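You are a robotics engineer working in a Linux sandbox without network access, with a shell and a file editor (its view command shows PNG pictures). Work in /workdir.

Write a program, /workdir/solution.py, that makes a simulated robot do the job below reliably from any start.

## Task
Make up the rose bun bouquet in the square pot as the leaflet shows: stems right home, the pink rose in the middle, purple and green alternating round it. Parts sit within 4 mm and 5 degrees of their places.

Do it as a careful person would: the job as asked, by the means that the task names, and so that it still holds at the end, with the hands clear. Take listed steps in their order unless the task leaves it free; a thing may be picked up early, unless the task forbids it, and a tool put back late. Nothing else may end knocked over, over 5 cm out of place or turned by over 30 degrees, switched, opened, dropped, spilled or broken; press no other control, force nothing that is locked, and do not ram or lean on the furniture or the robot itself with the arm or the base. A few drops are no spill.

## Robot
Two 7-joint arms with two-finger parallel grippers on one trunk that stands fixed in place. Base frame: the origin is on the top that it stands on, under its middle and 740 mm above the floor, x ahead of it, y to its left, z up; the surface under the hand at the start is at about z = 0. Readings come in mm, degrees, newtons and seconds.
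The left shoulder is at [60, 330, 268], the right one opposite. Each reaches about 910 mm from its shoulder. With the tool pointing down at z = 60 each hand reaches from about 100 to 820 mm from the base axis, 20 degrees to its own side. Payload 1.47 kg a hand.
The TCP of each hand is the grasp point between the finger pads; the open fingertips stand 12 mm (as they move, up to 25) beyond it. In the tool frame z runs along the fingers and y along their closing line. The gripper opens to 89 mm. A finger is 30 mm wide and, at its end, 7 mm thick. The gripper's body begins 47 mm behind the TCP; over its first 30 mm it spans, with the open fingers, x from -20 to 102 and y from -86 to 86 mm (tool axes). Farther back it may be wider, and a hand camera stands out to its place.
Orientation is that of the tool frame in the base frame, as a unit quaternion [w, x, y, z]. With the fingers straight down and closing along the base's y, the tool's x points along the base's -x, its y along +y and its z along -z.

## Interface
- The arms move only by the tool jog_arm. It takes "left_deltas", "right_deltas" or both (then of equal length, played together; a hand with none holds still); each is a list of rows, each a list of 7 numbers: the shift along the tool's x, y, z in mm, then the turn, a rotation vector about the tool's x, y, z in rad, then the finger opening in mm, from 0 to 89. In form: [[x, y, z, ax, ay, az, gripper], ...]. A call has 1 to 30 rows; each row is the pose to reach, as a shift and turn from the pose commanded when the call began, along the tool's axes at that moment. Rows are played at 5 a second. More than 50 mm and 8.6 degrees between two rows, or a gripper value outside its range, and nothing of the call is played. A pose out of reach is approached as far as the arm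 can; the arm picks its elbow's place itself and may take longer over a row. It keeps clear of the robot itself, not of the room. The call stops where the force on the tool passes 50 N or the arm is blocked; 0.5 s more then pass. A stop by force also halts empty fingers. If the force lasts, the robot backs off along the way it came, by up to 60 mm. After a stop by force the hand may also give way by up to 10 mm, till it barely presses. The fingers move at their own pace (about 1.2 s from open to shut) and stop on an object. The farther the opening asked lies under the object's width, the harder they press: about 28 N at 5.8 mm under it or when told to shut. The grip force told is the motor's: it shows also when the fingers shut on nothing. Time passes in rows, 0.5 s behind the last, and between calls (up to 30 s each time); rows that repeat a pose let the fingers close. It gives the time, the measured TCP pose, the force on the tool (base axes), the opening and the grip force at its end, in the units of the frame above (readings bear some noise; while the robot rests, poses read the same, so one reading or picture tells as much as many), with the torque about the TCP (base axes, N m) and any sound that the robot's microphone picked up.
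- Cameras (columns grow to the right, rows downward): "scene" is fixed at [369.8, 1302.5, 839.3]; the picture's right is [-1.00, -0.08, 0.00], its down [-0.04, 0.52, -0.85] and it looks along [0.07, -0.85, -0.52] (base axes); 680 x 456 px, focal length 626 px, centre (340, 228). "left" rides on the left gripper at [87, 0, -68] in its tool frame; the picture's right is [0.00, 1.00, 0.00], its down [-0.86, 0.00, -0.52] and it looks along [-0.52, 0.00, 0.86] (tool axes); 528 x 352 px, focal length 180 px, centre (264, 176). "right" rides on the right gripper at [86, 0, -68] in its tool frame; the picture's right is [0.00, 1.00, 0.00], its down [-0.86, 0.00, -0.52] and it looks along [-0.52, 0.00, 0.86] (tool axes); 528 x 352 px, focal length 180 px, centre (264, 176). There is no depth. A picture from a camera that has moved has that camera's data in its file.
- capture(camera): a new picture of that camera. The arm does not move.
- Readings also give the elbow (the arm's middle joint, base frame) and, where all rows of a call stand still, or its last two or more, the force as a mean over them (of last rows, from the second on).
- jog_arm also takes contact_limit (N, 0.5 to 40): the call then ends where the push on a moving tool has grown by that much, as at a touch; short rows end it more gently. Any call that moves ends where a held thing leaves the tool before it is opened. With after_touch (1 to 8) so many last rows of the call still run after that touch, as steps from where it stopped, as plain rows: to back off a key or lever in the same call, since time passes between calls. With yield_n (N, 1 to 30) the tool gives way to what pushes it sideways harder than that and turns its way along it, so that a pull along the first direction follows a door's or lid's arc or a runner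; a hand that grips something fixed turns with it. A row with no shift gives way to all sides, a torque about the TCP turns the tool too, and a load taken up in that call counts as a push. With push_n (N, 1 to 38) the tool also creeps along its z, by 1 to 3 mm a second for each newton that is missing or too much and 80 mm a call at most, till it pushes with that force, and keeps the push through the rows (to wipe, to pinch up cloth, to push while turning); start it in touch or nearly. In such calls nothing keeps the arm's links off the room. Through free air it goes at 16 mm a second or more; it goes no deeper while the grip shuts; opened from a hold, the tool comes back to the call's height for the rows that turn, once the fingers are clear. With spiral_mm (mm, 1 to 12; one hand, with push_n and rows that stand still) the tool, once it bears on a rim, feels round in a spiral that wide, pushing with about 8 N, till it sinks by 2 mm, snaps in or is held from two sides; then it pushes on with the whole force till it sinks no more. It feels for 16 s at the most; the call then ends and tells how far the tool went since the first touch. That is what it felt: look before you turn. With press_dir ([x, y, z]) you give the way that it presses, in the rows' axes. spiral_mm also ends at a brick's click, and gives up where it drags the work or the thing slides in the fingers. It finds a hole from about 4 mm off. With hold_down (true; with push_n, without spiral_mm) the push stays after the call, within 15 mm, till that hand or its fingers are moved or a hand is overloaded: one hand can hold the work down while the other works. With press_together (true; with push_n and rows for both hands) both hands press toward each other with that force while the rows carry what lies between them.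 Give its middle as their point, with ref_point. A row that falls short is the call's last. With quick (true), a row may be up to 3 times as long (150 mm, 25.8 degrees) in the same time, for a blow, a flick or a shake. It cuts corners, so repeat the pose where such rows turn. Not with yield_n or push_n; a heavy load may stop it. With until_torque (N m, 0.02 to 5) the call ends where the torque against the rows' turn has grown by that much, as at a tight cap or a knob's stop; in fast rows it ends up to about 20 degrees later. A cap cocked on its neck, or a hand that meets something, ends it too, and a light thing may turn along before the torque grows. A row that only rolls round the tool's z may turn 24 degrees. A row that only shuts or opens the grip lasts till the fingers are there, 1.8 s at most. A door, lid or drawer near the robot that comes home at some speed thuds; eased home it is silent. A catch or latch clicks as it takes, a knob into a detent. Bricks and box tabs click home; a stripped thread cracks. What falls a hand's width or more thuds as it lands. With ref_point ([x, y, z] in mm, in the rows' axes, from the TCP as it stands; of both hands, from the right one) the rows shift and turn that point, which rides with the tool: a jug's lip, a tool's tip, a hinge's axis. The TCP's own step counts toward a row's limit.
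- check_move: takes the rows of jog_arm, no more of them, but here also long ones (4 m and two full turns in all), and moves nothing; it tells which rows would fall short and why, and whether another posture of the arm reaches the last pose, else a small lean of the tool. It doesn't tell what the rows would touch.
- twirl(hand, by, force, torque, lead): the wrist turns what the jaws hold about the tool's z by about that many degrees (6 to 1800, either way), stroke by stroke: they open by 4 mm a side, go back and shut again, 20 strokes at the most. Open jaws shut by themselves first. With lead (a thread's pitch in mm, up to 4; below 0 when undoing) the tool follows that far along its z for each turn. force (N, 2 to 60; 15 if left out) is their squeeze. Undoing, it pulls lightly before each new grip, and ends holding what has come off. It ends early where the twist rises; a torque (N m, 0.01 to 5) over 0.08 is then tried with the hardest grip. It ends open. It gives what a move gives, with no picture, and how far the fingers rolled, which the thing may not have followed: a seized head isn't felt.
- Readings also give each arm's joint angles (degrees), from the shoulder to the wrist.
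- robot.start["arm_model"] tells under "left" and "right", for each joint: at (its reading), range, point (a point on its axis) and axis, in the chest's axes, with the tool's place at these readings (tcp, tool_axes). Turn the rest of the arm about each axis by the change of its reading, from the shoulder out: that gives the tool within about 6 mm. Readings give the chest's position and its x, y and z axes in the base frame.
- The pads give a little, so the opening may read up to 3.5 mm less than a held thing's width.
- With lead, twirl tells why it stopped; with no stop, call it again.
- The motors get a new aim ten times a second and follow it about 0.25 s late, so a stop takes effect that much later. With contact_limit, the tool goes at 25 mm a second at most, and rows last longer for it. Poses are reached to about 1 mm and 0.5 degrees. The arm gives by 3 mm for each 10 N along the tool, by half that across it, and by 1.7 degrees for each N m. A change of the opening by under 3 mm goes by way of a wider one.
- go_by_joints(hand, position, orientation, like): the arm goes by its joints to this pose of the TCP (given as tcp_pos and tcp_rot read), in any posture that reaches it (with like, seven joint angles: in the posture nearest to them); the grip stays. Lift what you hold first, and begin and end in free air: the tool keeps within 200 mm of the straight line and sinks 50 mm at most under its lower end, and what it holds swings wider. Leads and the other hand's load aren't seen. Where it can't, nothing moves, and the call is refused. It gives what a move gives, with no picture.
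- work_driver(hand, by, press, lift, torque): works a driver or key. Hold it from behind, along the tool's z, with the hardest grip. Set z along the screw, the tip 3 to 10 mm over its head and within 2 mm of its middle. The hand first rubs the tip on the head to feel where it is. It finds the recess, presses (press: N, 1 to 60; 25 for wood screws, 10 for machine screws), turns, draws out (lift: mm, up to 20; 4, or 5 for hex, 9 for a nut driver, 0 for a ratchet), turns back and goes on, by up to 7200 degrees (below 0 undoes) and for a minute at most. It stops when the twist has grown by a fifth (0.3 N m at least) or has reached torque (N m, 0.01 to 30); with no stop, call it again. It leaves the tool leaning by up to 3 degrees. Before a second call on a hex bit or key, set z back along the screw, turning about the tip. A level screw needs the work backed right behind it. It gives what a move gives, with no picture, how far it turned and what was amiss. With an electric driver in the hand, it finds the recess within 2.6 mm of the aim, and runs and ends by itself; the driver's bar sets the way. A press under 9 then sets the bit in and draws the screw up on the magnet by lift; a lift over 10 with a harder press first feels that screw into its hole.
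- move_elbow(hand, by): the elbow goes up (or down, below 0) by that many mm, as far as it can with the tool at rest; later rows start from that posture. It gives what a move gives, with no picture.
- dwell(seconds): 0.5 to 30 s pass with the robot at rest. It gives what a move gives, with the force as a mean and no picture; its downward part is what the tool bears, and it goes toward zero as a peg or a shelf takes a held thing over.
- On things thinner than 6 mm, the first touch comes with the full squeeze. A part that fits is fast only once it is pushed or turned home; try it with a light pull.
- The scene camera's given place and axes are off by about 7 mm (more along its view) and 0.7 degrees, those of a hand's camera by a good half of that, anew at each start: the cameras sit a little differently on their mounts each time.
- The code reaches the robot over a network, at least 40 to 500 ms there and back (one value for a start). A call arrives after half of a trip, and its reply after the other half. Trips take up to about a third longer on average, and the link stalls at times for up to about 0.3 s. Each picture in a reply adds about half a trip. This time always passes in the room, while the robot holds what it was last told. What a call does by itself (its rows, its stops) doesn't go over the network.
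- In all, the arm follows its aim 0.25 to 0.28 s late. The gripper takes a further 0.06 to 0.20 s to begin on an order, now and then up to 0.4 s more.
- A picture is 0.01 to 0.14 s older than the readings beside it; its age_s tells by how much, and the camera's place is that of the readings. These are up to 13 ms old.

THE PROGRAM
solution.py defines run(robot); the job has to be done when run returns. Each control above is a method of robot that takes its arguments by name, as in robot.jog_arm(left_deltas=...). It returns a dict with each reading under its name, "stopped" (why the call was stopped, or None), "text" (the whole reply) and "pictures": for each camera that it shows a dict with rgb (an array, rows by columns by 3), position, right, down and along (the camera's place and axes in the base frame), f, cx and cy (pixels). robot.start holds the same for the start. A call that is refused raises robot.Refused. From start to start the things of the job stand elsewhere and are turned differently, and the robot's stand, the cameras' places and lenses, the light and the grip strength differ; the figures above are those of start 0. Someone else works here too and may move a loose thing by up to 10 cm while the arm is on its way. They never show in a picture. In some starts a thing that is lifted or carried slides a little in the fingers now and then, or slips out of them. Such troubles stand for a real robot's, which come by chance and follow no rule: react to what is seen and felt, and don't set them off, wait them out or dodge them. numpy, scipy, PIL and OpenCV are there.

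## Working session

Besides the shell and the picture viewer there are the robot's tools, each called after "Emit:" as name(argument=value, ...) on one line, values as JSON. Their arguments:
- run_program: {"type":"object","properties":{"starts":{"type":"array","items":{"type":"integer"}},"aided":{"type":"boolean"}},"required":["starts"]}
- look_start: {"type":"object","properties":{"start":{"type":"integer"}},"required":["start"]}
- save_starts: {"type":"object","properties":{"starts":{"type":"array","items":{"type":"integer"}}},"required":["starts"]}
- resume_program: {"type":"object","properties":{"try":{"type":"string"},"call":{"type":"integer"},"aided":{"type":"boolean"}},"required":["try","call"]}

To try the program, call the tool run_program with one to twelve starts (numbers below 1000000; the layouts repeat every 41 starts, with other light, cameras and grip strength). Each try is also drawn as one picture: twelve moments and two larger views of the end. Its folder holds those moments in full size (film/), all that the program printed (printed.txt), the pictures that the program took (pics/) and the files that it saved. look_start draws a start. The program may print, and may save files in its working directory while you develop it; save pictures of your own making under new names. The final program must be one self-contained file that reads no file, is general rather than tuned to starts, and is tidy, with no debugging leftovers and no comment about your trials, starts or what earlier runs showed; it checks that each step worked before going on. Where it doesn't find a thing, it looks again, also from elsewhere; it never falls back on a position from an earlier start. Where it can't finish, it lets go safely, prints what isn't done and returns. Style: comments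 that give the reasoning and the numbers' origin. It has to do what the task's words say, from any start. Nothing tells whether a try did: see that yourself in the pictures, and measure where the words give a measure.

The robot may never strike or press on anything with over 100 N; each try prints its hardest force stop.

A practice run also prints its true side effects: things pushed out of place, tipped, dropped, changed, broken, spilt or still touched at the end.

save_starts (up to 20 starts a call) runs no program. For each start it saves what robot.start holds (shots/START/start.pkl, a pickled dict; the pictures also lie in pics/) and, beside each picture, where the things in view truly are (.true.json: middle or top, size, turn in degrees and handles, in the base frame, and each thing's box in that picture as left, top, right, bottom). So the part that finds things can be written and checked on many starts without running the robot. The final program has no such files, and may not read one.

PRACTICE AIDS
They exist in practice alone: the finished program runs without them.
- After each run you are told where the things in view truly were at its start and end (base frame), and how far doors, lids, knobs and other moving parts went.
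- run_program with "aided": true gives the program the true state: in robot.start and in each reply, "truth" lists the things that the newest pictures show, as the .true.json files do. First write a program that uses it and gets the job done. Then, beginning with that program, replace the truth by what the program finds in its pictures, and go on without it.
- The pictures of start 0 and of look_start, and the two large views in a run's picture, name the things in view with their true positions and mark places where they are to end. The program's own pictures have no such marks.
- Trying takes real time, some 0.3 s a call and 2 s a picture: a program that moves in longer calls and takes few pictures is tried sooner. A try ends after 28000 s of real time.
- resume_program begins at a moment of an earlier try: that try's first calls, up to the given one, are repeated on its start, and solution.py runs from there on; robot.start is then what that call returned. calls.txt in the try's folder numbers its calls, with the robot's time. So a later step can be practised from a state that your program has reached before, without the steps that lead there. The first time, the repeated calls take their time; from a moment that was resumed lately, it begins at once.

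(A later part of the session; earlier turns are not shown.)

```bash
cd /workdir && cat src/e_view.py
```

```text
# ------------------------------------------------------------------ pictures

def ramp(x, zero, one):
    return np.clip((x - zero) / (one - zero), 0, 1)


# Colours are told by a = ln(red / green) and b = ln(blue / green), which shading leaves alone.
# With the wood balanced to WOOD, white lies at (0.04, -0.11), the stems' green at (-0.57, -0.62),
# the green roses at (-0.15, -1.5), pink at (0.56, 0.02) and purple at (0.32, 0.42).
WOOD = np.array([0.27, -0.50])
LIKENESS = {
    "wood": lambda a, b, g: ramp(a - b, 0.38, 0.52) * ramp(a, 0.04, 0.12) * ramp(b, -0.14, -0.24)
    * ramp(g, 25, 40),
    "stem": lambda a, b, g: ramp(a, -0.05, -0.25) * ramp(b - 1.1 * a, -0.85, -0.55),
    "green": lambda a, b, g: ramp(b - 1.1 * a, -0.55, -0.9) * ramp(a, 0.12, 0.0),
    "pink": lambda a, b, g: ramp(a, 0.25, 0.42) * ramp(b, -0.3, -0.15) * ramp(a - b, 0.15, 0.32),
    "purple": lambda a, b, g: ramp(b, 0.05, 0.22) * ramp(a - b, 0.32, 0.15) * ramp(a, 0.03, 0.13),
    # In the shade, white takes on some of the wood's colour.
    "white": lambda a, b, g: ramp(a - b, 0.7, 0.35) * ramp(a, -0.2, -0.08) * ramp(g, 15, 30),
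    # A wall's fine detail stays under 0.006 of its brightness; the patterned floor has over 0.018.
    "plain": lambda a, b, g: ramp(roughness(g), 0.014, 0.008),
    "dot": lambda a, b, g: ramp(g / cv2.medianBlur(g.astype(np.uint8), 9).clip(1), 0.9, 0.6)}


class Camera:
    """What is learnt about one camera: its colour cast and how it really sits on its mount."""

    def __init__(self, picture, tcp=None):
        a, b, g = chroma(picture["rgb"], (0, 0))
        wood = (a - b > 0.45) & (a > 0.05) & (g > 40) & (g < 200)
        self.cast = np.median([a[wood], b[wood]], axis=1) - WOOD if wood.sum() > 2000 else (0, 0)
        self.mount = np.eye(4)
        # A hand camera's told place is off by a steady few mm against the reading of the TCP.
        self.offset = np.zeros(3)
        if tcp is not None:
            self.offset = tcp - View(picture, self).tool[:3, 3]


def chroma(rgb, cast):
    r, g, b = cv2.split(cv2.GaussianBlur(rgb.astype(np.float32), (0, 0), 0.6) + 4)
    return np.log(r / g) - float(cast[0]), np.log(b / g) - float(cast[1]), g


def roughness(g):
    detail = np.abs(np.log(g / cv2.GaussianBlur(g, (0, 0), 2.5)))
    return cv2.medianBlur(np.minimum(1000 * detail, 255).astype(np.uint8), 21) / np.float32(1000)


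def sample(image, uv, how=cv2.INTER_LINEAR):
    """The image's values at pixel places uv (..., 2); zero outside it."""
    flat = np.clip(uv.reshape(-1, 2), -1e4, 1e4)
    rows = np.zeros((len(flat) // 256 + 1, 256, 2), np.float32)
    rows.reshape(-1, 2)[:len(flat)] = flat
    values = cv2.remap(image, rows, None, how)
    return values.reshape((-1,) + image.shape[2:])[:len(flat)].reshape(uv.shape[:-1] + image.shape[2:])


def hand_outline(width):
    """Convex pieces of the gripper that its own camera sees, in the tool frame."""
    def block(x, y, z):
        return np.array(np.meshgrid(x, y, z)).reshape(3, -1).T

    tip, inner = finger_tip(width), width / 2
    side = [block((-16, 16), (inner, inner + 7), (tip - 42, tip)),
            block((-10, 10), (inner, inner + 14), (tip - 42, tip - 11)),
            np.vstack([block((-16, 16), (inner + 2, inner + 19), (tip - 38,)),
                       block((-16, 16), (0.6 * inner - 8, inner + 55), (-55,))])]
    return side + [p * [1, -1, 1] for p in side] + [block((-24, 36), (-55, 55), (-75, -46))]


class View:
    """One picture with its camera.

    gripper: convex pieces of the hand that carries the camera, and of its load, in the tool frame.
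    body: balls of the rest of the robot that may be in the way.
    """

    def __init__(self, picture, camera, gripper=(), body=()):
        axes = np.column_stack([picture["right"], picture["down"], picture["along"]])
        self.told = pose(picture["position"] + camera.offset, Rotation.from_matrix(axes).as_matrix())
        self.tool = self.told @ inverse(CAMERA)
        self.picture, self.rgb = picture, picture["rgb"]
        self.camera, self.gripper, self.body = camera, gripper, body
        # Pixel centres lie on whole numbers, half a pixel off the given centre's count.
        self.f, self.centre = picture["f"], np.array([picture["cx"], picture["cy"]]) - 0.5
        self.maps, self.drawn_for = {}, None

    @property
    def T(self):
        return self.told @ self.camera.mount

    @property
    def eye(self):
        return self.T[:3, 3]

    def local(self, points):
        T = self.T
        return (points - T[:3, 3]) @ T[:3, :3]

    def project(self, points):
        p = self.local(points)
        return p[..., :2] / np.maximum(p[..., 2:], 1e-3) * self.f + self.centre

    def on_level(self, uv, z=0.0):
        """Where the rays through the pixels uv meet the level plane at height z."""
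        T = self.T
        rays = np.c_[(uv - self.centre) / self.f, np.ones(len(uv))] @ T[:3, :3].T
        return T[:3, 3] + rays * (z - T[2, 3]) / np.minimum(rays[:, 2:], -1e-3)

    def like(self, colour):
        """0 to 1 for each pixel: how much it looks like that colour."""
        if colour not in self.maps:
            self.maps[colour] = np.uint8(255 * LIKENESS[colour](*chroma(self.rgb, self.camera.cast)))
        return self.maps[colour] / np.float32(255)

    def sight(self):
        """For each pixel, how far one sees before the robot is in the way; 0 on the own gripper."""
        if self.drawn_for is not self.camera.mount:
            far = np.full(self.rgb.shape[:2], 5000, np.float32)
            for ball in sorted(self.body, key=lambda ball: -dist(ball[:3], self.eye)):
                rim = carry(pose(ball[:3], frame(ball[:3] - self.eye)), ring(1.05 * ball[3], 0, 12))
                if self.local(rim)[:, 2].max() > 20:
                    fill(far, self.project(rim), dist(ball[:3], self.eye))
            for piece in self.gripper:
                fill(far, self.project(carry(self.tool, piece)), 0)
            self.far = cv2.erode(far, np.ones((5, 5), np.uint8), borderValue=0)
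            self.drawn_for = self.camera.mount
        return self.far

    def sees(self, points):
        """Which points are in the picture and not behind the robot."""
        return sample(self.sight(), self.project(points), cv2.INTER_NEAREST) > dist(points, self.eye)


def fill(image, uv, value):
    hull = cv2.convexHull(np.clip(uv * 8, -2e5, 2e5).astype(np.int32))
    cv2.fillConvexPoly(image, hull, value, shift=3)


def table_matches(views, cell=1.5):
    """Pixel pairs (view, uv, view, uv) that show the same spot of the table's grain.

    The pictures are laid flat on the table first, so that their patches look alike.
    """
    eyes = np.array([v.eye for v in views])
    low = eyes[:, :2].min(0) - 400
    size = tuple(((eyes[:, :2].max(0) + 400 - low) / cell).astype(int).tolist())

    def on_top(uv):
        return np.c_[low + cell * uv, np.zeros(len(uv))]

    flat = []
    for v in views:
        foot, radius = (v.eye[:2] - low) / cell, 1.37 * v.eye[2] / cell  # out to 54 degrees from the plumb line
        spots = foot + ring(50, 0, 4)[:, :2] + 100 * v.T[:2, 2]
        warp = cv2.getPerspectiveTransform(np.float32(v.project(on_top(spots))), np.float32(spots))
        grey = cv2.warpPerspective(np.log(v.rgb[..., 1] + np.float32(8)), warp, size, flags=cv2.INTER_CUBIC)
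        grain = cv2.GaussianBlur(grey, (0, 0), 1) - cv2.GaussianBlur(grey, (0, 0), 5)
        wood = np.uint8((v.like("wood") > 0.3) & (v.sight() > 4000))
        wood = cv2.warpPerspective(wood, warp, size, flags=cv2.INTER_NEAREST)
        wood &= cv2.circle(0 * wood, foot.astype(int).tolist(), int(radius), 1, -1)
        flat.append((np.uint8(np.clip(128 + 500 * grain, 0, 255)), cv2.erode(wood, np.ones((25, 25), np.uint8))))
    pairs = []
    for i, (image, wood) in enumerate(flat):
        for j, (other, other_wood) in enumerate(flat[:i]):
            if not (wood & other_wood).any():
                continue
            a = cv2.goodFeaturesToTrack(image, 120, 0.05, 12, mask=wood & other_wood, blockSize=15)
            if a is None:
                continue
            b, found, unlike = cv2.calcOpticalFlowPyrLK(image, other, a, None, winSize=(25, 25),
                                                        maxLevel=2)
            good = (found[:, 0] == 1) & (unlike[:, 0] < 16)
            if good.sum() >= 4:
                a, b = on_top(a[good, 0]), on_top(b[good, 0])
                pairs.append((views[i], views[i].project(a), views[j], views[j].project(b)))
    return pairs


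def calibrate(views):
    """Find how the hand cameras sit on their mounts: the table's grain must agree in all views.

    Returns the number of spots that agree within 0.6 mm for each camera.
    """
    cameras = list(dict.fromkeys(v.camera for v in views))
    x = np.concatenate([np.r_[c.mount[:3, 3], 300 * turn_of(c.mount[:3, :3])] for c in cameras])

    def misfit(x):
        for camera, m in zip(cameras, x.reshape(-1, 6)):
            camera.mount = pose(m[:3], turn(m[3:] / 300))
        # The last terms hold weakly to the told place, which is good to some 4 mm.
        return np.concatenate([(v.on_level(a) - w.on_level(b))[:, :2].ravel()
                               for v, a, w, b in pairs] + [x / 20])

    for scale in (2.0, 0.4):
        pairs = table_matches(views)
        x = least_squares(misfit, x, loss="cauchy", f_scale=scale, max_nfev=25).x
        misfit(x)
    return {c: sum((dist(v.on_level(a), w.on_level(b)) < 0.6).sum()
                   for v, a, w, b in pairs if c in (v.camera, w.camera)) for c in cameras}


# ------------------------------------------------------------------ fitting a shape to pictures

def outline(view, pieces, alike, blockers):
    """Points on the outline of a union of convex pieces: places, pixels and outward normals.

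    Left out are points against other pieces of the same colour (alike), and those behind the
    robot or behind one of the solids (blockers).
    """
    painted = np.zeros(view.rgb.shape[:2], np.uint8)
    found = [(np.zeros((0, 3)), np.zeros((0, 2)), np.zeros((0, 2)))]
    for i, piece in enumerate(pieces + alike):
        if view.local(piece)[:, 2].min() < 15:
            continue
        uv = view.project(piece)
        fill(painted, uv, 1)
        if i >= len(pieces) or np.ptp(uv, axis=0).max() > 1500:
            continue
        order = cv2.convexHull(uv.astype(np.float32), returnPoints=False)[:, 0]
        following = np.roll(order, -1)
        sides = uv[following] - uv[order]
        lengths = np.linalg.norm(sides, axis=1)
        at = np.arange(1.0, lengths.sum(), 2.0)
        k = np.searchsorted(np.cumsum(lengths), at)
        back = ((np.cumsum(lengths)[k] - at) / lengths[k])[:, None]
        places = back * piece[order[k]] + (1 - back) * piece[following[k]]
        found.append((places, view.project(places), unit(sides[k, ::-1] * [1, -1])))
    places, uv, normals = (np.concatenate(column) for column in zip(*found))
    keep = view.sees(places)
    for out in (2, 3.5):
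        keep &= sample(painted, uv + out * normals, cv2.INTER_NEAREST) == 0
    places, uv, normals = places[keep], uv[keep], normals[keep]
    steps = np.geomspace(2, 130, 14)[:, None]
    rays = places[:, None] + steps * unit(view.eye - places)[:, None]
    keep = clearance(np.dstack([rays, np.zeros(rays.shape[:2])]), blockers, 1) > 0
    return places[keep], uv[keep], normals[keep]


def find_edges(view, colour, uv, normals, reach):
    """How far out along each normal (pixels) the colour ends, and whether it clearly does."""
    steps = np.arange(-reach - 4, reach + 4.01, 0.5)
    lines = uv[:, None] + steps[:, None] * normals[:, None]
    like = sample(view.like(colour), lines)
    drop = ndimage.correlate1d(like, [1, 1, 1, 0, 0, 0, -1, -1, -1], axis=1, mode="nearest") / 3
    best = 8 + (drop - 0.25 * np.abs(steps) / (reach + 1))[:, 8:-8].argmax(1)
    rows = np.arange(len(uv))[:, None]
    clear = (drop[rows[:, 0], best] > 0.35) & (sample(view.sight(), lines)[rows[:, 0], best + 2] > 0)
    # Likeness is not linear in a blurred edge; the steepest change of the raw colour is.
    # Brightness counts less than hue there, since the wood's grain is mostly brightness.
    rgb = sample(view.rgb.astype(np.float32), lines)
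    rgb -= 0.6 * rgb.mean(2, keepdims=True)
    change = rgb[rows[:, 0], best + 4] - rgb[rows[:, 0], best - 2]
    slope = np.gradient((rgb * change[:, None]).sum(2), axis=1)
    peak = best - 2 + slope[rows, best[:, None] + np.arange(-2, 4)].argmax(1)
    window = peak[:, None] + np.arange(-2, 3)
    weight = np.maximum(slope[rows, window] - 0.4 * slope[rows, peak[:, None]], 1e-9)
    return (weight * steps[window]).sum(1) / weight.sum(1), clear


# A fitted pose, how many points of the outline are in sight, and the share of them that lie on an edge.
Fit = namedtuple("Fit", "T seen share")


def fit(views, part, slack, axes, reaches, alike=(), blockers=()):
    """Move the part till its outline lies on its colour's edges in all the views.

    slack: how far its middle may be expected to shift (mm) and turn, along the given axes.
    reaches: how many pixels to search for the edges, round by round.
    """
    prior = T = pose(part.centre, axes)
    within = inverse(T) @ part.T
    stiffness = np.diag(1 / np.square(slack))
    for reach in reaches:
        rows, gaps, strays, total = [], [], [], 0
        pieces = [carry(T @ within, piece) for piece in part.shape]
        for view in views:
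            places, uv, normals = outline(view, pieces, list(alike), blockers)
            total += len(uv)
            if not len(uv):
                continue
            stray = part.roughness * view.f / dist(view.eye, T[:3, 3])  # in pixels
            gap, clear = find_edges(view, part.colour, uv, normals, reach + round(stray))
            p, n = view.local(places[clear]), normals[clear]
            pull = np.c_[n, -(n * p[:, :2]).sum(1) / p[:, 2]] * view.f / p[:, 2:]
            pull = pull @ view.T[:3, :3].T @ T[:3, :3]
            rows.append(np.c_[pull, np.cross(carry(inverse(T), places[clear]), pull)])
            gaps.append(gap[clear])
            strays.append(np.full(clear.sum(), stray))
        if sum(map(len, gaps)) < 8:
            return Fit(part.T, total, 0.0)
        J, gap, stray = map(np.concatenate, (rows, gaps, strays))
        off = inverse(T) @ prior
        off = np.r_[off[:3, 3], turn_of(off[:3, :3])]
        step = np.zeros(6)
        for scale in np.geomspace(reach, max(reach / 4, 0.5), 5):
            # Neighbouring points err alike, so it takes several to count as one reading.
            weight = 1 / (1 + ((gap - J @ step) / (scale + 3 * stray)) ** 2) ** 2 / (2 + 4 * stray ** 2)
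            step = np.linalg.solve(J.T * weight @ J + stiffness,
                                   J.T @ (weight * gap) + stiffness @ off)
        T = T @ pose(step[:3], turn(step[3:]))
    return Fit(T @ within, total, (np.abs(gap - J @ step) < 1.2 + stray).sum() / total)
```

```bash
cd /workdir && cat src/f_find.py src/g_stock.py
```

```text
# ------------------------------------------------------------------ finding the table

FLOOR_DEPTH = 740.0


def batches(count, size):
    """Slices that keep the arrays of a large computation small."""
    return [slice(start, start + size) for start in range(0, count, size)]


def plan_grid(low, high, cell, z=0.0):
    """Points of a level grid, rows along y and columns along x."""
    return np.dstack(np.meshgrid(np.arange(low[0], high[0], cell), np.arange(low[1], high[1], cell), z))


def votes(views, colours, points, blur=0.0, without=(), screen=None):
    """For each point, its mean likeness to the colours in the views that see it.

    Near views count more. Also tells how many views see each point.
    without: convex pieces whose colour is left out; screen: a box that may be in the way.
    """
    flat = points.reshape(-1, 3)
    total = np.zeros((len(flat), len(colours)), np.float32)
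    weights, seen = np.zeros((2, len(flat)), np.float32)
    for view in views:
        like = np.dstack([view.like(colour) for colour in colours])
        for piece in without:
            if view.local(piece)[:, 2].min() > 15:
                fill(like, view.project(piece), 0)
        like = cv2.GaussianBlur(like, (0, 0), blur).reshape(like.shape) if blur else like
        for batch in batches(len(flat), 30000):
            uv, far = view.project(flat[batch]), dist(flat[batch], view.eye)
            sees = sample(view.sight(), uv, cv2.INTER_NEAREST) > far
            if screen:
                sees &= ~screen.hides(flat[batch], view.eye)
            weight = sees * np.minimum(1, (550 / far) ** 2)
            total[batch] += weight[:, None] * sample(like, uv)
            weights[batch] += weight
            seen[batch] += sees
    return [values.reshape(points.shape[:-1]) for values in (*total.T / np.maximum(weights, 1e-6), seen)]


def find_table(views, feet):
    """The table's corners, and a wall along each edge where something plain is seen instead of the floor."""
    grid = plan_grid((-900, -1400), (1600, 1400), 8)
    wood, seen = votes(views, ["wood"], grid)
    labels, _ = ndimage.label(ndimage.binary_opening((wood > 0.5) & (seen >= 2), iterations=2))
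    sizes = np.bincount(labels.ravel())
    # Things on the table may cut its picture in pieces; each large piece belongs to it.
    top = (labels > 0) & (sizes[labels] > 0.1 * sizes[1:].max(initial=0))
    if top.sum() < 2000:
        raise Trouble("the table is not to be seen")
    corners = np.c_[cv2.boxPoints(cv2.minAreaRect(grid[top][:, :2].astype(np.float32))), np.zeros(4)]
    walls = []
    for a, b in zip(corners, np.roll(corners, -1, 0)):
        out = unit((a + b) / 2 - corners.mean(0))
        beyond = np.linspace(a, b, 60)[3:-3, None] + np.arange(40, 300, 20)[:, None] * out
        plain, beside = [], []
        for view in views:
            seen = beyond[view.sees(beyond)]
            plain += list(sample(view.like("plain"), view.project(seen)))
            # The rays that tell most are those that would reach the floor close beside this edge.
            floor = seen + (seen - view.eye) * FLOOR_DEPTH / view.eye[2] - (a + b) / 2
            beside += list((np.abs(floor @ unit(b - a)) < dist(a, b) / 2 + 200) & (floor @ out < 1300))
        plain = np.compress(beside, plain) if sum(beside) >= 50 else plain
        if len(plain) < 50 or np.mean(plain) > 0.06:
            # A wall cannot stand within the 155 mm that a shoulder sweeps.
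            walls.append(Convex([-out], [-max(out @ a - 10, (feet @ out).max() + 155)]))
    return corners, walls


def on_table(corners, points, margin):
    sides = unit(corners[[1, 3]] - corners[0])
    half = dist(corners[[1, 3]], corners[0]) / 2
    return (np.abs((points - corners.mean(0)) @ sides.T) < half - margin).all(-1)


# ------------------------------------------------------------------ finding things on it

def oblong(half_x, half_y, x0=0.0, y0=0.0):
    return lambda x, y: (np.abs(x - x0) < half_x) & (np.abs(y - y0) < half_y)


def border(half_x, half_y, width):
    return lambda x, y: oblong(half_x + width, half_y + width)(x, y) & ~oblong(half_x, half_y)(x, y)


def filled(colour, z, half_x, half_y, weight, width=16):
    return [(colour, z, oblong(half_x, half_y), weight), (colour, z, border(half_x, half_y, width), -weight)]


# How the rectangular things look from above: (colour, height, area, weight of its mean likeness).
POT_LOOK = (filled("wood", 80, 50, 50, -1) + [("white", 80, oblong(50, 50), 0.5),
                                              ("purple", 42, border(42, 42, 10), 2)])
BOARD_LOOK = filled("wood", 8, *BOARD_HALF[:2], -1) + [("white", 8, oblong(*BOARD_HALF[:2]), 0.5)]


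def leaflet_edges(z):
    """At this height, the wood is seen past the card's sides, but not through it."""
    y = z * np.tan(LEAFLET_LEAN) - LEAFLET_HALF[1]
    return [("wood", z, oblong(9, 4, side * (LEAFLET_HALF[0] + out), y), weight)
            for side in (-1, 1) for out, weight in ((9, 0.3), (-9, -0.6))]


LEAFLET_LOOK = ([("wood", 0, oblong(*LEAFLET_HALF[:2]), -2), ("wood", 0, oblong(210, 10, 0, -106), 1)]
                + [area for z in (20, 70, 120, 170) for area in leaflet_edges(z)])


def locate(views, look, low, high, cell, angles, corners):
    """Where, between low and high, a thing with that look fits best."""
    maps = {}
    for colour, z, _, _ in look:
        if (colour, z) not in maps:
            grid = plan_grid(low - 240, high + 240, cell, z)
            like, seen = votes(views, [colour], grid)
            # What is unseen or off the table speaks neither for a thing nor against it.
            known = (seen > 1) & on_table(corners, grid, 0)
            maps[colour, z] = np.where(known, like, 0.5 * (colour == "wood")).astype(np.float32)
    half = cell * (235 // cell)
    offsets = plan_grid((-half, -half), (half + 1, half + 1), cell)
    inside = ((grid >= low) & (grid <= high))[..., :2].all(2)
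    best = (None, -np.inf)
    for angle in angles:
        x, y, _ = np.moveaxis(offsets @ turn(angle * UP), 2, 0)
        kernels = dict.fromkeys(maps, 0)
        for colour, z, area, weight in look:
            kernels[colour, z] += weight * area(x, y) / max(area(x, y).sum(), 1)
        score = np.where(inside, sum(cv2.filter2D(maps[key], -1, kernels[key]) for key in maps), -9)
        if score.max() > best[1]:
            best = pose(grid.reshape(-1, 3)[score.argmax()] * [1, 1, 0], turn(angle * UP)), score.max()
    return best[0]


def find_rectangle(views, look, symmetry, corners):
    """Search the whole table coarsely, then finely round the best place."""
    T = locate(views, look, corners.min(0), corners.max(0), 6, np.radians(range(0, symmetry, 4)), corners)
    angles = np.arctan2(T[1, 0], T[0, 0]) + np.radians(np.arange(-15, 16))
    return locate(views, look, T[:3, 3] - 60, T[:3, 3] + 60, 2, angles, corners)


def find_rack(views, corners):
    """It is of the table's wood; what gives it away is the row of four dark holes in its top."""
    cell = 2
    grid = plan_grid(corners.min(0), corners.max(0), cell, 2 * RACK_HALF[2])
    dark, seen = votes(views, ["dot"], grid)
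    dark *= (seen > 1) & on_table(corners, grid, 0)
    # Unlike a dark line, a hole (8 mm wide) is darker than all that lies 10 mm from it.
    around = np.abs(np.hypot(*np.mgrid[-5:6, -5:6]) - 5) < 0.6
    spot = dark - ndimage.maximum_filter(dark, footprint=around)
    peaks = spot == ndimage.maximum_filter(spot, 7)
    holes = grid[peaks][np.argsort(-spot[peaks])[:100]] * [1, 1, 0]
    # Each of the darkest spots is tried as an inner hole, with the row running any way.
    T = (pose(holes)[:, None] @ spins(0.5) @ pose([RACK_PITCH / 2, 0, 0])).reshape(-1, 4, 4)
    row = carry(T, np.outer(np.arange(-1.5, 2) * RACK_PITCH, [1, 0, 0]))
    depth = sample(ndimage.uniform_filter(ndimage.maximum_filter(spot, 3), 3).astype(np.float32), (row - grid[0, 0])[..., :2] / cell)
    return T[np.sqrt(depth.clip(0)).sum(1).argmax()]


ROSE_COLOURS = ("green", "purple", "pink")
COLOURS = ("stem",) + ROSE_COLOURS


def colour_cells(views, colours, corners, without=()):
    """The cells of a 10 mm grid over the table, and how full each is of each colour."""
    grid = plan_grid(corners.min(0), corners.max(0), 10)
    cells = np.float32(grid + np.arange(10, 330, 10)[:, None, None, None] * UP)
    inside = np.broadcast_to(on_table(corners, grid, 0), cells.shape[:3])
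    volumes = np.zeros((len(colours) + 1,) + inside.shape, np.float32)
    volumes[:, inside] = votes(views, colours, cells[inside], without=without)
    return cells, ndimage.uniform_filter(volumes[:-1] * (volumes[-1] >= 3), (1, 2, 3, 3))


def blobs(cells, volume):
    """Where a colour is densest. First come those that stand alone, unlike the leaves of a plant."""
    peaks = (volume == ndimage.maximum_filter(volume, 5)) & (volume > 0.55)
    alone = volume - ndimage.uniform_filter(volume, 11, mode="nearest")
    return cells[peaks][np.argsort(-alone[peaks])]


def directions(n):
    """n directions spread evenly over the sphere."""
    z = np.linspace(1, -1, n)
    return heading(np.arange(n) * np.pi * (3 - 5 ** 0.5)) * np.sqrt(1 - z ** 2)[:, None] + np.outer(z, UP)


def densest(views, colour, near):
    """The middle of the blob of that colour near a point."""
    steps = np.arange(-28, 29, 4.0)
    cube = near + np.stack(np.meshgrid(steps, steps, steps), -1)
    weight = votes(views, [colour], cube)[0] ** 4 * (dist(cube, near) < 29) * (cube[..., 2] > 0) + 1e-9
    return (cube * weight[..., None]).sum((0, 1, 2)) / weight.sum()


def stalk_guesses(views, blob, rim, known, rack):
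    """Likely poses of a stem or holder that has its cup near the blob.

    Its cup and rod must lie on green other than that of the known pieces, and the air round the rod must not.
    """
    low = np.r_[blob[:2] - rim - 20, 0]
    cells = np.moveaxis(np.mgrid[:rim / 2 + 10, :rim / 2 + 10, :(blob[2] + rim) / 4 + 5], 0, -1) * 4 + low
    volume = votes(views, ["stem"], cells, 0.7, known, rack)[0]
    cup = np.vstack([ring(22, 4, 10), ring(16, -5, 5)])
    stalk = np.outer(np.linspace(-28, 22 - rim, 10), UP)
    points = np.vstack([cup, stalk, ring(16, -45, 6), ring(16, -75, 6)])
    weights = np.repeat([1.5 / len(cup), 1 / len(stalk), -0.05], [len(cup), len(stalk), 12])
    shifts = np.mgrid[-4:5, -4:5, -4:5].reshape(3, -1).T * 5.0
    at = blob + shifts[np.linalg.norm(shifts, axis=1) < 21]
    # The ways to rest: the axis, and between which heights the lower end then is. It stands (on the
    # table or in the rack), stands on its cup, lies, or leans on something.
    ways = [(UP[None], -5, 50), (-UP[None], rim - 5, rim + 13), (spins(3)[:, :3, :3] @ Stem.rests[0][:3, 2], -1, 7),
            (directions(1000), -4, 10), (directions(600), 10, 50)]
    guesses = []
    for axes, lowest, highest in ways:
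        end = at[:, None, 2] - (rim - 9) * axes[:, 2]
        k, n = np.nonzero((end > lowest) & (end < highest))
        turned, score = points @ frame(axes).swapaxes(1, 2), np.zeros(len(k))
        for batch in batches(len(k), 3000):
            index = np.rint((at[k[batch], None] + turned[n[batch]] - low) / 4).astype(int)
            score[batch] = volume[tuple(index.clip(0, np.subtract(volume.shape, 1)).T)].T @ weights
        if score.max(initial=0) > 1:
            guesses.append(pose(at[k[score.argmax()]], frame(axes[n[score.argmax()]])) @ pose((9 - rim) * UP))
    return guesses


def turned_by_leaves(views, T):
    """The holder's pose, turned about its axis so that its leaves lie on green."""
    turned = T @ spins(3)[:30]
    return turned[votes(views, ["stem"], carry(turned, Holder.leaf_points))[0].mean(1).argmax()]


def clutter(cells):
    """Obstacles from heaps of green cells (the plant, the ball of twine), each down to the table."""
    columns, column = np.unique(cells[:, :2], axis=0, return_inverse=True)
    tree = cKDTree(columns)
    count, heap = connected_components(tree.sparse_distance_matrix(tree, 25))
    heap = heap[column.ravel()]
    solids = []
    for points in (cells[heap == k] for k in range(count) if (heap == k).sum() >= 10):
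        points = np.unique(np.vstack([points * (1, 1, share) for share in np.linspace(0, 1, 9)]) // 20, axis=0)
        # Thin outer leaves do not fill a cell, so the balls are made larger than the cells.
        solids.append(Balls(np.c_[20 * points + 10, np.full(len(points), 26)]))
    return solids


# ------------------------------------------------------------------ what is where

# How far a part may be expected to shift and turn from where it is thought to be: along the base's
# axes if it stands in the room, along the tool's if it is held.
ANY_WAY = (6, 6, 6, 0.2, 0.2, 0.2)
SLIDING = (6, 6, 0.3, 0.005, 0.005, 0.15)
IN_FINGERS = (8, 0.7, 8, 0.05, 0.3, 0.05)
# A part that is where it is thought to be has over half its outline on edges; by chance, a third is.
GOOD_SHARE = 0.45
TABLE = Convex([UP], [0])
KIT = {"pot": 1, "holder": 1, "stem": 4, "green rose": 2, "purple rose": 2, "pink rose": 1}


def near(views, part):
    return [view for view in views if dist(view.eye, part.centre) < 800]


class Stock:
    """The things on the table, as a set of views shows them."""

    def __init__(self, views, corners, feet):
        self.corners, self.parts = corners, []
        leaflet, rack = find_rectangle(views, LEAFLET_LOOK, 360, corners), find_rack(views, corners)
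        self.board = find_rectangle(views, BOARD_LOOK, 180, corners)
        self.rack = Box(rack @ pose(20 * UP), np.add(RACK_HALF, (2, 1, 0)))
        self.fixtures = [leaflet_solid(leaflet, 8), Box(self.board @ pose(4 * UP), BOARD_HALF), self.rack]
        cells, (stem_green, *rose_colours) = colour_cells(views, COLOURS, corners)
        cups = [densest(views, "stem", p) for p in self.unexplained(blobs(cells, stem_green)[:20])]
        if not self.find_bouquet(views, cups + [densest(views, "pink", p) for p in blobs(cells, rose_colours[2])[:3]]):
            self.find_holder(views, cups)
            self.adopt(views, [Pot(find_rectangle(views, POT_LOOK, 90, corners))], SLIDING)
        self.collect(views, "stem", blobs(cells, stem_green)[:30],
                     lambda p: [Stem(T) for T in stalk_guesses(views, p, STEM_LENGTH, self.pieces(), self.rack)], 0.57)
        for colour, volume in zip(ROSE_COLOURS, rose_colours):
            self.collect(views, colour + " rose", blobs(cells, volume)[:6],
                         lambda p: [Rose(pose(densest(views, colour, p) - Rose.middle * UP), colour)], 0.8)
        cells = cells[colour_cells(views, ["stem"], corners, self.pieces())[1][0] > 0.5]
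        # What is seen from one side only is smeared along the line of sight, but nothing stands where a shoulder sweeps.
        shoulders = [Cylinder(pose(foot), 185, 450, 160) for foot in feet]
        self.fixtures += clutter(cells[gaps_at(cells, self.solids() + shoulders) > 15])

    def named(self, name):
        return [part for part in self.parts if part.name == name]

    def missing(self):
        return [name for name, count in KIT.items() if len(self.named(name)) < count]

    @property
    def holder(self):
        return next(iter(self.named("holder")), None)

    @property
    def begun(self):
        return bool(self.holder) and self.holder.seat is not None

    def taken(self, seat):
        """The part that is fitted there (a pose in the holder's frame), or None."""
        return next((part for part in self.parts if part.seat is not None
                     and dist(part.seat[:3, 3], seat[:3, 3]) < 10), None)

    def solids(self, *but):
        return self.fixtures + [solid for part in self.parts if part not in but for solid in part.solids()]

    def pieces(self, *but):
        return [piece for part in self.parts if part not in but for piece in part.pieces()]

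    def over_board(self, points):
        """How far within the board's edge the points lie, seen from above."""
        return (BOARD_HALF[:2] - np.abs(carry(inverse(self.board), points)[..., :2])).min(-1)

    def fit(self, part, views, slack, axes=np.eye(3), reaches=(10, 6, 3, 2, 2), T=None, held=False):
        """Fit a part to the views, starting from where it is thought to be, or else from T."""
        alike = [piece for other in self.parts if other is not part and other.colour == part.colour
                 for piece in other.pieces()]
        if part.roughness:
            # A rose is nearly round, and its outline says little about how it is turned.
            slack = np.minimum(slack, (9, 9, 9, 0.03, 0.03, 0.03))
        start = part if T is None else part.moved_to(T)
        return fit(views, start, slack, axes, reaches, alike, [] if held else self.solids(part))

    def best_fit(self, guesses, views, slack, reaches):
        """The guess that fits the views best, moved to its fitted pose; None if none fits well.

        The likelier guesses come first, and a later one has to be clearly better.
        """
        best, found = GOOD_SHARE, None
        for part in guesses:
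            result = self.fit(part, near(views, part), slack, reaches=reaches)
            # Only what stands in the rack's holes can be partly inside it.
            sunk = clearance(carry_balls(result.T, part.balls)[None], [TABLE] + self.fixtures[1:3])[0] < -5
            if result.share > best and result.seen > 70 and not (sunk and result.T[2, 2] < 0.98):
                best, found = result.share + 0.02, part.moved_to(result.T)
                found.share = result.share
        return found

    def adopt(self, views, guesses, slack):
        found = self.best_fit(guesses, views, slack, (4, 3, 2, 2))
        if found:
            self.parts.append(found)
        return found

    def unexplained(self, points):
        """Those of the points that belong to nothing in stock, as it grows."""
        return (p for p in points if gaps_at(p[None], self.fixtures[:1])[0] > 0 and
                gaps_at(p[None], [s for part in self.parts for s in part.solids()])[0] > 4)

    def find_holder(self, views, cups):
        """It stands on the table; failing that, it lies or leans anyhow."""
        upright = [pose([*cup[:2], 0]) for cup in cups if abs(cup[2] - HOLDER_TOP + 9) < 15]
        if not self.adopt(views, [Holder(turned_by_leaves(views, T)) for T in upright], SLIDING):
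            self.adopt(views, [Holder(turned_by_leaves(views, T)) for cup in cups
                               for T in stalk_guesses(views, cup, HOLDER_TOP, [], self.rack)], ANY_WAY)

    def find_bouquet(self, views, tops):
        """Whether the holder stands in the pot under one of these points; if so, note all that is fitted."""
        best, found = GOOD_SHARE, []
        for top in (top for top in tops if abs(top[2] - POT_FLOOR - HOLDER_TOP) < 22):
            T = turned_by_leaves(views, pose([*top[:2], POT_FLOOR]))
            # The stems' cups, halfway between the leaves, may have been taken for leaves.
            for T in (T, T @ pose(R=turn(45 * DEG * UP))):
                self.assemble(views, T)
                result = self.fit(self.holder, near(views, self.holder), SLIDING, reaches=(4, 3, 2, 2))
                if result.share > best and result.seen > 70:
                    self.put_at(self.holder, result.T)
                    self.assemble(views, self.holder.T)
                    best, found = result.share, self.parts
        self.parts = found
        return bool(found)

    def assemble(self, views, T):
        """Take stock of a bouquet with its holder at T: which sockets have stems, and which cups roses."""
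        def add(part, seat):
            self.parts.append(part)
            self.seat(part, seat)

        self.parts, rose_seats = [], [ON_TOP]
        add(Holder(T), np.eye(4))
        add(Pot(None), inverse(IN_POT))
        for seat in STEM_SEATS:
            cup = carry(T @ seat, ring(16, STEM_LENGTH - 7, 8))
            if np.sum(votes(views, COLOURS, cup)[:-1], 0).mean() > 0.8:
                add(Stem(None), seat)
                rose_seats.append(seat @ IN_CUP)
        for seat in rose_seats:
            likeness = np.mean(votes(views, ROSE_COLOURS, carry(T @ seat, ring(8, 24, 6)))[:-1], 1)
            if likeness.max() > 0.6:
                add(Rose(None, ROSE_COLOURS[likeness.argmax()]), seat)

    def collect(self, views, name, places, guesses, sure):
        """Find the parts of that name at the places, where guesses(place) tells how one might lie.

        Some other thing of their colour may fit passably, so the search goes on till enough of them
        have a sure share, and the best are kept.
        """
        for place in self.unexplained(places):
            if sum(part.share > sure for part in self.named(name)) < KIT[name]:
                self.adopt(views, guesses(place), ANY_WAY)
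        for part in sorted(self.named(name), key=lambda part: -part.share)[KIT[name]:]:
            self.parts.remove(part)

    def stands_flat(self, rose):
        """A rose's base is 36 mm across; with its middle just off the board, it leans on the edge."""
        return rose.tilt < 20 * DEG and not -24 < self.over_board(rose.centre) < 4

    def free_spots(self, part, room):
        """Places on the table or the board with that much room round them, the roomiest first."""
        spots = plan_grid(self.corners.min(0), self.corners.max(0), 25).reshape(-1, 3)
        on_board = (self.over_board(spots) > 30) & isinstance(part, Rose)
        spots[on_board, 2] = 2 * BOARD_HALF[2]
        solids = MAST + [solid for solid in self.solids(part) if solid is not self.fixtures[1]]
        gap = np.min([gaps_at(spots + z * UP, solids, 160) for z in (20, 80)], 0)
        gap = np.where(on_board, gap, np.minimum(gap, -self.over_board(spots)))
        order = np.argsort(-gap - 200 * on_board)
        return spots[order[(gap[order] > room) & on_table(self.corners, spots[order], 100)]]

    def seat(self, part, seat):
        """Note that the part is fitted, with that pose in the holder's frame."""
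        part.seat, part.T = seat, self.holder.T @ seat

    def unseat(self, part, T):
        """Note that the part is loose again, and with it whatever sits on it."""
        if isinstance(part, Holder):
            loose = self.parts
        else:
            loose = [part, self.taken(part.seat @ IN_CUP) if isinstance(part, Stem) else None]
        for other in filter(None, loose):
            other.seat = None
        part.T = T

    def keep_off(self, part):
        """Someone has moved the part: till it is found, it may be anywhere within 100 mm."""
        height = HOLDER_TOP + 80 if part.seat is not None else carry(part.T, part.marks)[:, 2].max()
        self.fixtures.append(Cylinder(pose(part.centre * [1, 1, 0]), 0, height, 170))

    def put_at(self, part, T):
        """Note a part's pose; the holder takes along what is fitted to it."""
        part.T = T
        if isinstance(part, Stem):
            part.T = pose(T[:3, 3], frame(T[:3, 2]))
        if isinstance(part, (Pot, Holder)) and part.tilt < 2 * DEG:
            floor = POT_FLOOR * (T[2, 3] > POT_FLOOR / 2)
            if abs(T[2, 3] - floor) < 2:
                part.T = pose([*part.centre[:2], floor], frame(UP, T[:3, 0]))
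        if isinstance(part, Rose) and part.seat is None and self.stands_flat(part):
            floor = 2 * BOARD_HALF[2] * (self.over_board(part.centre) > 0)
            if abs(T[2, 3] - floor) < 7:
                part.T = pose([*part.centre[:2], floor])
        if isinstance(part, Holder):
            for other in self.parts:
                if other.seat is not None:
                    self.seat(other, other.seat)
```

```bash
cd /workdir && cat dev.py ids.py ed.py t2.py final.py pics.py state.py; ls; ls runs
```

```text
import pickle,time,traceback
np.set_printoptions(suppress=True,precision=1,linewidth=200)
TR=[]; LOG=[]; TRUTH=[[]]
def tr(*a): TR.append(f'[{len([1 for k,r in LOG if not isinstance(r,str)])}] '+' '.join(map(str,a)))
class Rec:
    def __init__(s,r): s.r=r; s.start=r.start; s.Refused=r.Refused; s.n=0
    def __getattr__(s,k):
        f=getattr(s.r,k)
        def g(**kw):
            try: r=f(**kw)
            except s.Refused as e:
                LOG.append((k,str(e))); tr('REFUSED',k,e,{a:np.round(b,1).tolist() if a!='hand' else b for a,b in kw.items() if 'delt' not in a}); raise
            q=dict(r)
            if r.get('pictures'): q['pictures']={c:{a:b for a,b in p.items() if a!='rgb'} for c,p in r['pictures'].items()}
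            LOG.append((k,q))
            if r.get('truth'): TRUTH[0]=r['truth']
            if k=='capture': tr('  pic',s.n,kw['camera']); s.n+=1
            else:
                h=kw.get('hand') or ('left' if 'left_deltas' in kw else 'right')
                extra=[l[:230].replace('the force on the tool changed by as much as was asked; the commanded pose now lies on the row\'s line, as far along as the tool got','touch') for l in r['text'].split('\n') if l and not l.startswith(('time','left_','right_','chest','left joints','right joints'))]
                if extra or 'contact_limit' in kw or 'push_n' in kw: tr('  ',k,h,r[h+'_tcp_pos'],'F',r[h+'_ft_force'],'w',r[h+'_width'],r[h+'_finger_force'],extra or '')
            return r
        return g
def truth_err(name,T,part):
    best=''
    ts=[t for t in TRUTH[0] if {'pot':'gift','holder':'holder','stem':'cupped'}.get(name,name.split()[0]+' steamed') in t['name']]
    if ts:
        c=carry(T,UP*{'pot':43.5,'holder':81.7,'stem':57.5}.get(name,20.8)); t=min(ts,key=lambda t:dist(t['centre'],c))
        best=f"err {c-t['centre']} tilt {np.degrees(angle_between(T[:3,2],UP)):.1f}/{t['tilt']}"
    return best
_fit=Stock.fit
def fit_(self,part,views,slack,*a,**k):
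    r=_fit(self,part,views,slack,*a,**k)
    if len(views)<5:
        d=inverse(k.get('T',part.T))@r.T
        tr('    fit',part.name,len(views),'H' if slack is IN_FINGERS else 'S' if slack is SLIDING else 'A',f'{r.share:.2f}/{r.seen}','moved',part.moved_to(r.T).centre-part.moved_to(k.get('T',part.T)).centre,f'{np.degrees(np.linalg.norm(turn_of(d[:3,:3]))):.1f}',truth_err(part.name,r.T,part))
    return r
Stock.fit=fit_
def wrap(cls,name,before=None,after=None):
    f=getattr(cls,name) if isinstance(cls,type) else cls[name]
    def g(*a,**k):
        if before: tr(name,before(*a,**k))
        t=time.process_time(); r=f(*a,**k)
        if after: tr(name,'->',after(r,*a,**k),f'{time.process_time()-t:.1f}s')
        return r
    setattr(cls,name,g) if isinstance(cls,type) else cls.__setitem__(name,g)
def lean(g): return f'{np.degrees(np.arctan2(-g.T[2,0],-g.T[2,2])):.0f}/{g.width:.0f}'
wrap(globals(),'plan_transfer',after=lambda p,*a:f"{p.part.name} {p.part.centre} cost {p.cost:.1f} {p.pick.hand.name} {lean(p.pick.grasp)} open {p.pick.opening} "+('direct' if p.rest is None else f'relay {p.rest[:3,3]}') if p.part else 'NONE')
wrap(Room,'survey',after=lambda r,s:f"{len(s.views)} views, walls {len(s.walls)}, missing {s.stock.missing()} "+' '.join(f"{p.name[:3]}{'*' if p.seat is not None else ''}{p.centre.round()}" for p in s.stock.parts))
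for n in ('pick','fit','lay_down','insert','inspect','leave'): wrap(Job,n,before=lambda *a:'')
_print=print
def print(*a):
    tr('PRINT',*a); _print(f'[{len(LOG)}]',*a)
_run=run
def run(robot):
    t=time.process_time()
    try: _run(Rec(robot))
    except BaseException:
        tr(traceback.format_exc()); _print(traceback.format_exc()[-600:])
    open('trace.txt','w').write('\n'.join(TR)); pickle.dump((robot.start,LOG),open('log.pkl','wb'))
    _print('cpu',round(time.process_time()-t))
IDS={0: (429.8, 172.0, 305.8), 1: (367.9, 281.0, 346.5), 2: (318.2, -38.8, 371.5), 3: (451.2, 466.3, 336.5), 4: (355.8, 163.4, 326.2), 5: (413.2, 208.5, 269.6), 6: (358.9, 292.5, 334.6), 7: (186.7, 710.1, 275.7), 8: (372.1, 275.3, 302.3), 9: (383.0, 521.0, 352.5), 10: (403.2, 227.1, 312.8), 11: (421.3, 191.4, 294.1), 12: (348.1, 179.3, 360.5), 13: (434.7, 425.0, 296.2), 14: (416.0, 202.9, 294.9), 15: (358.8, 156.5, 347.4), 16: (320.8, 633.7, 319.3), 17: (186.6, 709.9, 365.7), 18: (362.0, 528.7, 346.9), 19: (388.2, 251.7, 281.2), 20: (394.9, 241.3, 331.5), 21: (406.6, 221.3, 356.7), 22: (300.9, 650.1, 360.6), 23: (360.0, 154.3, 355.6), 24: (360.3, 595.4, 371.4), 25: (462.1, 422.8, 302.0), 26: (318.7, 29.9, 371.3), 27: (346.1, 183.0, 361.0), 28: (449.9, 108.4, 273.0), 29: (364.6, 285.4, 338.0)}
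def which(robot): return min(IDS,key=lambda s:dist(IDS[s],robot.start['left_tcp_pos']))
def sub(f,a,b):
    f='/workdir/'+(f if '.' in f else __import__('glob').glob(f'/workdir/src/{f}_*.py')[0][9:])
    s=open(f).read(); assert a in s,(f,a); open(f,'w').write(s.replace(a,b,1))
def between(f,a,b,new):
    f=__import__('glob').glob(f'/workdir/src/{f}_*.py')[0]
    s=open(f).read(); i=s.index(a); j=s.index(b,i) if b else len(s); open(f,'w').write(s[:i]+new+s[j:])
from fake import *
import sys
def truth_stock(s,truth):
    parts,fix,walls=truth_parts(truth); st=Stock.__new__(Stock); st.parts=parts
    g=lambda n:[pose(np.array(t['centre'])*[1,1,0],turn(UP*t['yaw']*DEG)) for t in truth if n in t['name']]
    st.board=g('board')[0]; lf=g('leaflet'); rk=g('rack')
    if not rk:
        sm=[p for p in parts if p.name=='stem' and p.tilt<.1]
    st.fixtures=[leaflet_solid(lf[0],8) if lf else Cylinder(pose([2e3,0,0]),0,1,1),Box(st.board@pose(4*UP),BOARD_HALF),Box(rk[0]@pose(20*UP),np.add(RACK_HALF,(2,1,0))) if rk else Cylinder(pose([2e3,0,0]),0,1,1)]
    st.rack=st.fixtures[2]
    B=st.board; c=np.mean([p.centre for p in parts],0)*[1,1,0]; n=B[:3,1]*np.sign(B[:3,1]@c); e=B[:3,0]
    st.corners=np.array([c+a*e+b*n for a,b in((-750,-380),(750,-380),(750,330),(-750,330))])
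    return st,walls
if __name__=='__main__':
  for s in map(int,sys.argv[1:]):
    t0=time.time(); F=Fake(s); job=Job(F); room=job.room; room.stock,room.walls=truth_stock(s,F.start['truth']); st=room.stock; out=[]
    for it in range(20):
        step=job.next_step()
        if not step: break
        parts=[p for p in st.named(step[0]) if p.seat is None]
        pl=plan_transfer(room,parts,step[1],room.hands,lambda h,*but:room.solids(*but)+h.other.shoulder())
        if not pl.part:
            out.append(f'NONE-{step[0]}{[p.centre.round() for p in parts]}'); pl=Plan(0,parts[0],None,step[1][0],None)
        else: out.append(f"{step[0][0]}{pl.cost:.0f}{pl.pick.hand.name[0]}{np.degrees(np.arctan2(-pl.pick.grasp.T[2,0],-pl.pick.grasp.T[2,2])):.0f}{'r' if pl.pick.grasp.width<10 else ''}{'>' if pl.rest is not None else ''}")
        if pl.rest is not None: pl.part.T=pl.rest
        elif step[0]=='holder': pl.part.T=pl.place.base.T@IN_POT; st.seat(pl.part,np.eye(4)); st.seat(pl.place.base,inverse(IN_POT))
        else: st.seat(pl.part,pl.place.base.seat@pl.place.offset)
    print(s,' '.join(out),round(time.time()-t0),flush=True)
# final.py run... : end state of aided runs, from the last truth entries
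import sys,pickle,numpy as np
np.set_printoptions(suppress=True,precision=1,linewidth=200)
for run in sys.argv[1:]:
    s,L=pickle.load(open(f'runs/{run}/log.pkl','rb')); T={}
    for k,r in L:
        if isinstance(r,str): continue
        tr=r.get('truth') or []
        for t in tr:
            if any(w in t['name'] for w in ('gift','holder','cupped','rose')):
                for key in [key for key in T if key[0]==t['name'] and np.linalg.norm(np.subtract(T[key]['centre'],t['centre']))<25]: del T[key]
                T[t['name'],tuple(t['centre'])]=t
    P=[t for t in T.values() if 'gift' in t['name']][-1]; H=[t for t in T.values() if 'holder' in t['name']][-1]
    a=np.radians(H['yaw']); R=np.array([[np.cos(a),np.sin(a),0],[-np.sin(a),np.cos(a),0],[0,0,1]])
    o=[f"holder {R@np.subtract(H['centre'],P['centre'])} yaw {(H['yaw']-P['yaw']+45)%90-45:.1f} tilt {H['tilt']}"]
    for t in T.values():
        d=R@np.subtract(t['centre'],H['centre'])
        if t['centre'][2]>100 and np.hypot(*d[:2])<90 and 'holder' not in t['name'] and (t['centre'][2]<125 if 'cupped' in t['name'] else t['centre'][2]<225):
            r=np.hypot(*d[:2]); an=np.degrees(np.arctan2(d[1],d[0]))
            o.append(f"{t['name'][:3]} r{r:.1f} side{r*np.radians(an%90-45) if r>20 else 0:.1f} z{t['centre'][2]:.1f} t{t['tilt']}")
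    print(run,' | '.join(o))
import sys,glob,cv2,os,numpy as np
# pics.py run i,j,k cols scale
P=[f for f in sorted(glob.glob(f'runs/{sys.argv[1]}/pics/*.png'),key=lambda f:int(os.path.basename(f).split('_')[0])) if not os.path.basename(f).startswith('000')]
I=[j for a in sys.argv[2].split(',') for j in (range(int(a.split('-')[0]),int(a.split('-')[1])+1) if '-' in a else [int(a)])]
s=float(sys.argv[4]); c=int(sys.argv[3]); ims=[]
for i in I:
    im=cv2.resize(cv2.imread(P[i]),(int(528*s),int(352*s)),interpolation=cv2.INTER_CUBIC); cv2.putText(im,str(i),(3,20),0,.7,(0,255,255),2); ims.append(im)
while len(ims)%c: ims.append(ims[0]*0)
cv2.imwrite('v/a.png',np.vstack([np.hstack(ims[i:i+c]) for i in range(0,len(ims),c)]))
# state.py run call... : replays and saves the job's state; load_state(name) rebuilds it with the present lib
import sys,pickle,types,io
def dump(m,job,name):
    room=job.room
    d=dict(start=room.hands[0].robot.start,corners=room.corners,walls=room.walls,stock=room.stock,
           hands=[{k:v for k,v in h.__dict__.items() if k in('T','q','width','opening','part','grasp','bias','camera','pressing','shunned','trail')} for h in room.hands])
    sys.modules['sol']=m; pickle.dump(d,open(f'/workdir/v/st/{name}.pkl','wb'))
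def load_state(name,G):
    class U(pickle.Unpickler):
        def find_class(s,mod,n): return G[n] if mod=='sol' else super().find_class(mod,n)
    d=U(open(f'/workdir/v/st/{name}.pkl','rb')).load()
    class R: start=d['start']
    job=G['Job'](R()); room=job.room; room.corners,room.walls,room.stock=d['corners'],d['walls'],d['stock']
    for h,v in zip(room.hands,d['hands']): h.__dict__.update(v)
    return job
if __name__=='__main__':
    from rp import rp
    m,job=rp(sys.argv[1],int(sys.argv[2])); dump(m,job,f'{sys.argv[1]}_{sys.argv[2]}'); print('saved',sys.argv[1:],[(p.name[:3],p.centre.round()) for p in job.room.stock.parts])
build.sh
caltest.py
crop.py
dev.py
devbase.py
dump.py
ed.py
explib.py
fake.py
fc.py
final.py
grab.py
grabr.py
hfit.py
hfit2.py
hfit3.py
ids.py
inhand.py
lay.py
lib.py
mont.py
mount26.pkl
off.py
ortho.py
pics
pics.py
replay.py
roseshape.py
rp.py
rt.py
runs
shots
solution.py
src
start0
state.py
surveys.py
svtest.py
t1.py
t10.py
t2.py
t3.py
t4.py
t5.py
t6.py
t7.py
t8.py
t9.py
v
x1.py
x2.py
x3.py
x4.py
x5.py
x6.py
x7.py
002_start1
004_start0
005_start26
006_start26
007_start26
008_start0
008_start17
008_start2
008_start26
008_start5
008_start9
009_start0
009_start11
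009_start17
009_start2
009_start26
009_start9
010_start0
011_start26
012_start26
013_start26
014_start1
014_start10
014_start14
015_start0
015_start26
016_start1
016_start2
016_start26
016_start3
017_start10
017_start11
017_start12
017_start13
017_start14
017_start15
017_start4
017_start5
017_start6
017_start7
017_start8
017_start9
018_start15
018_start16
018_start17
018_start18
019_start11
019_start12
019_start15
019_start16
019_start17
019_start18
019_start19
019_start25
019_start4
019_start9
```

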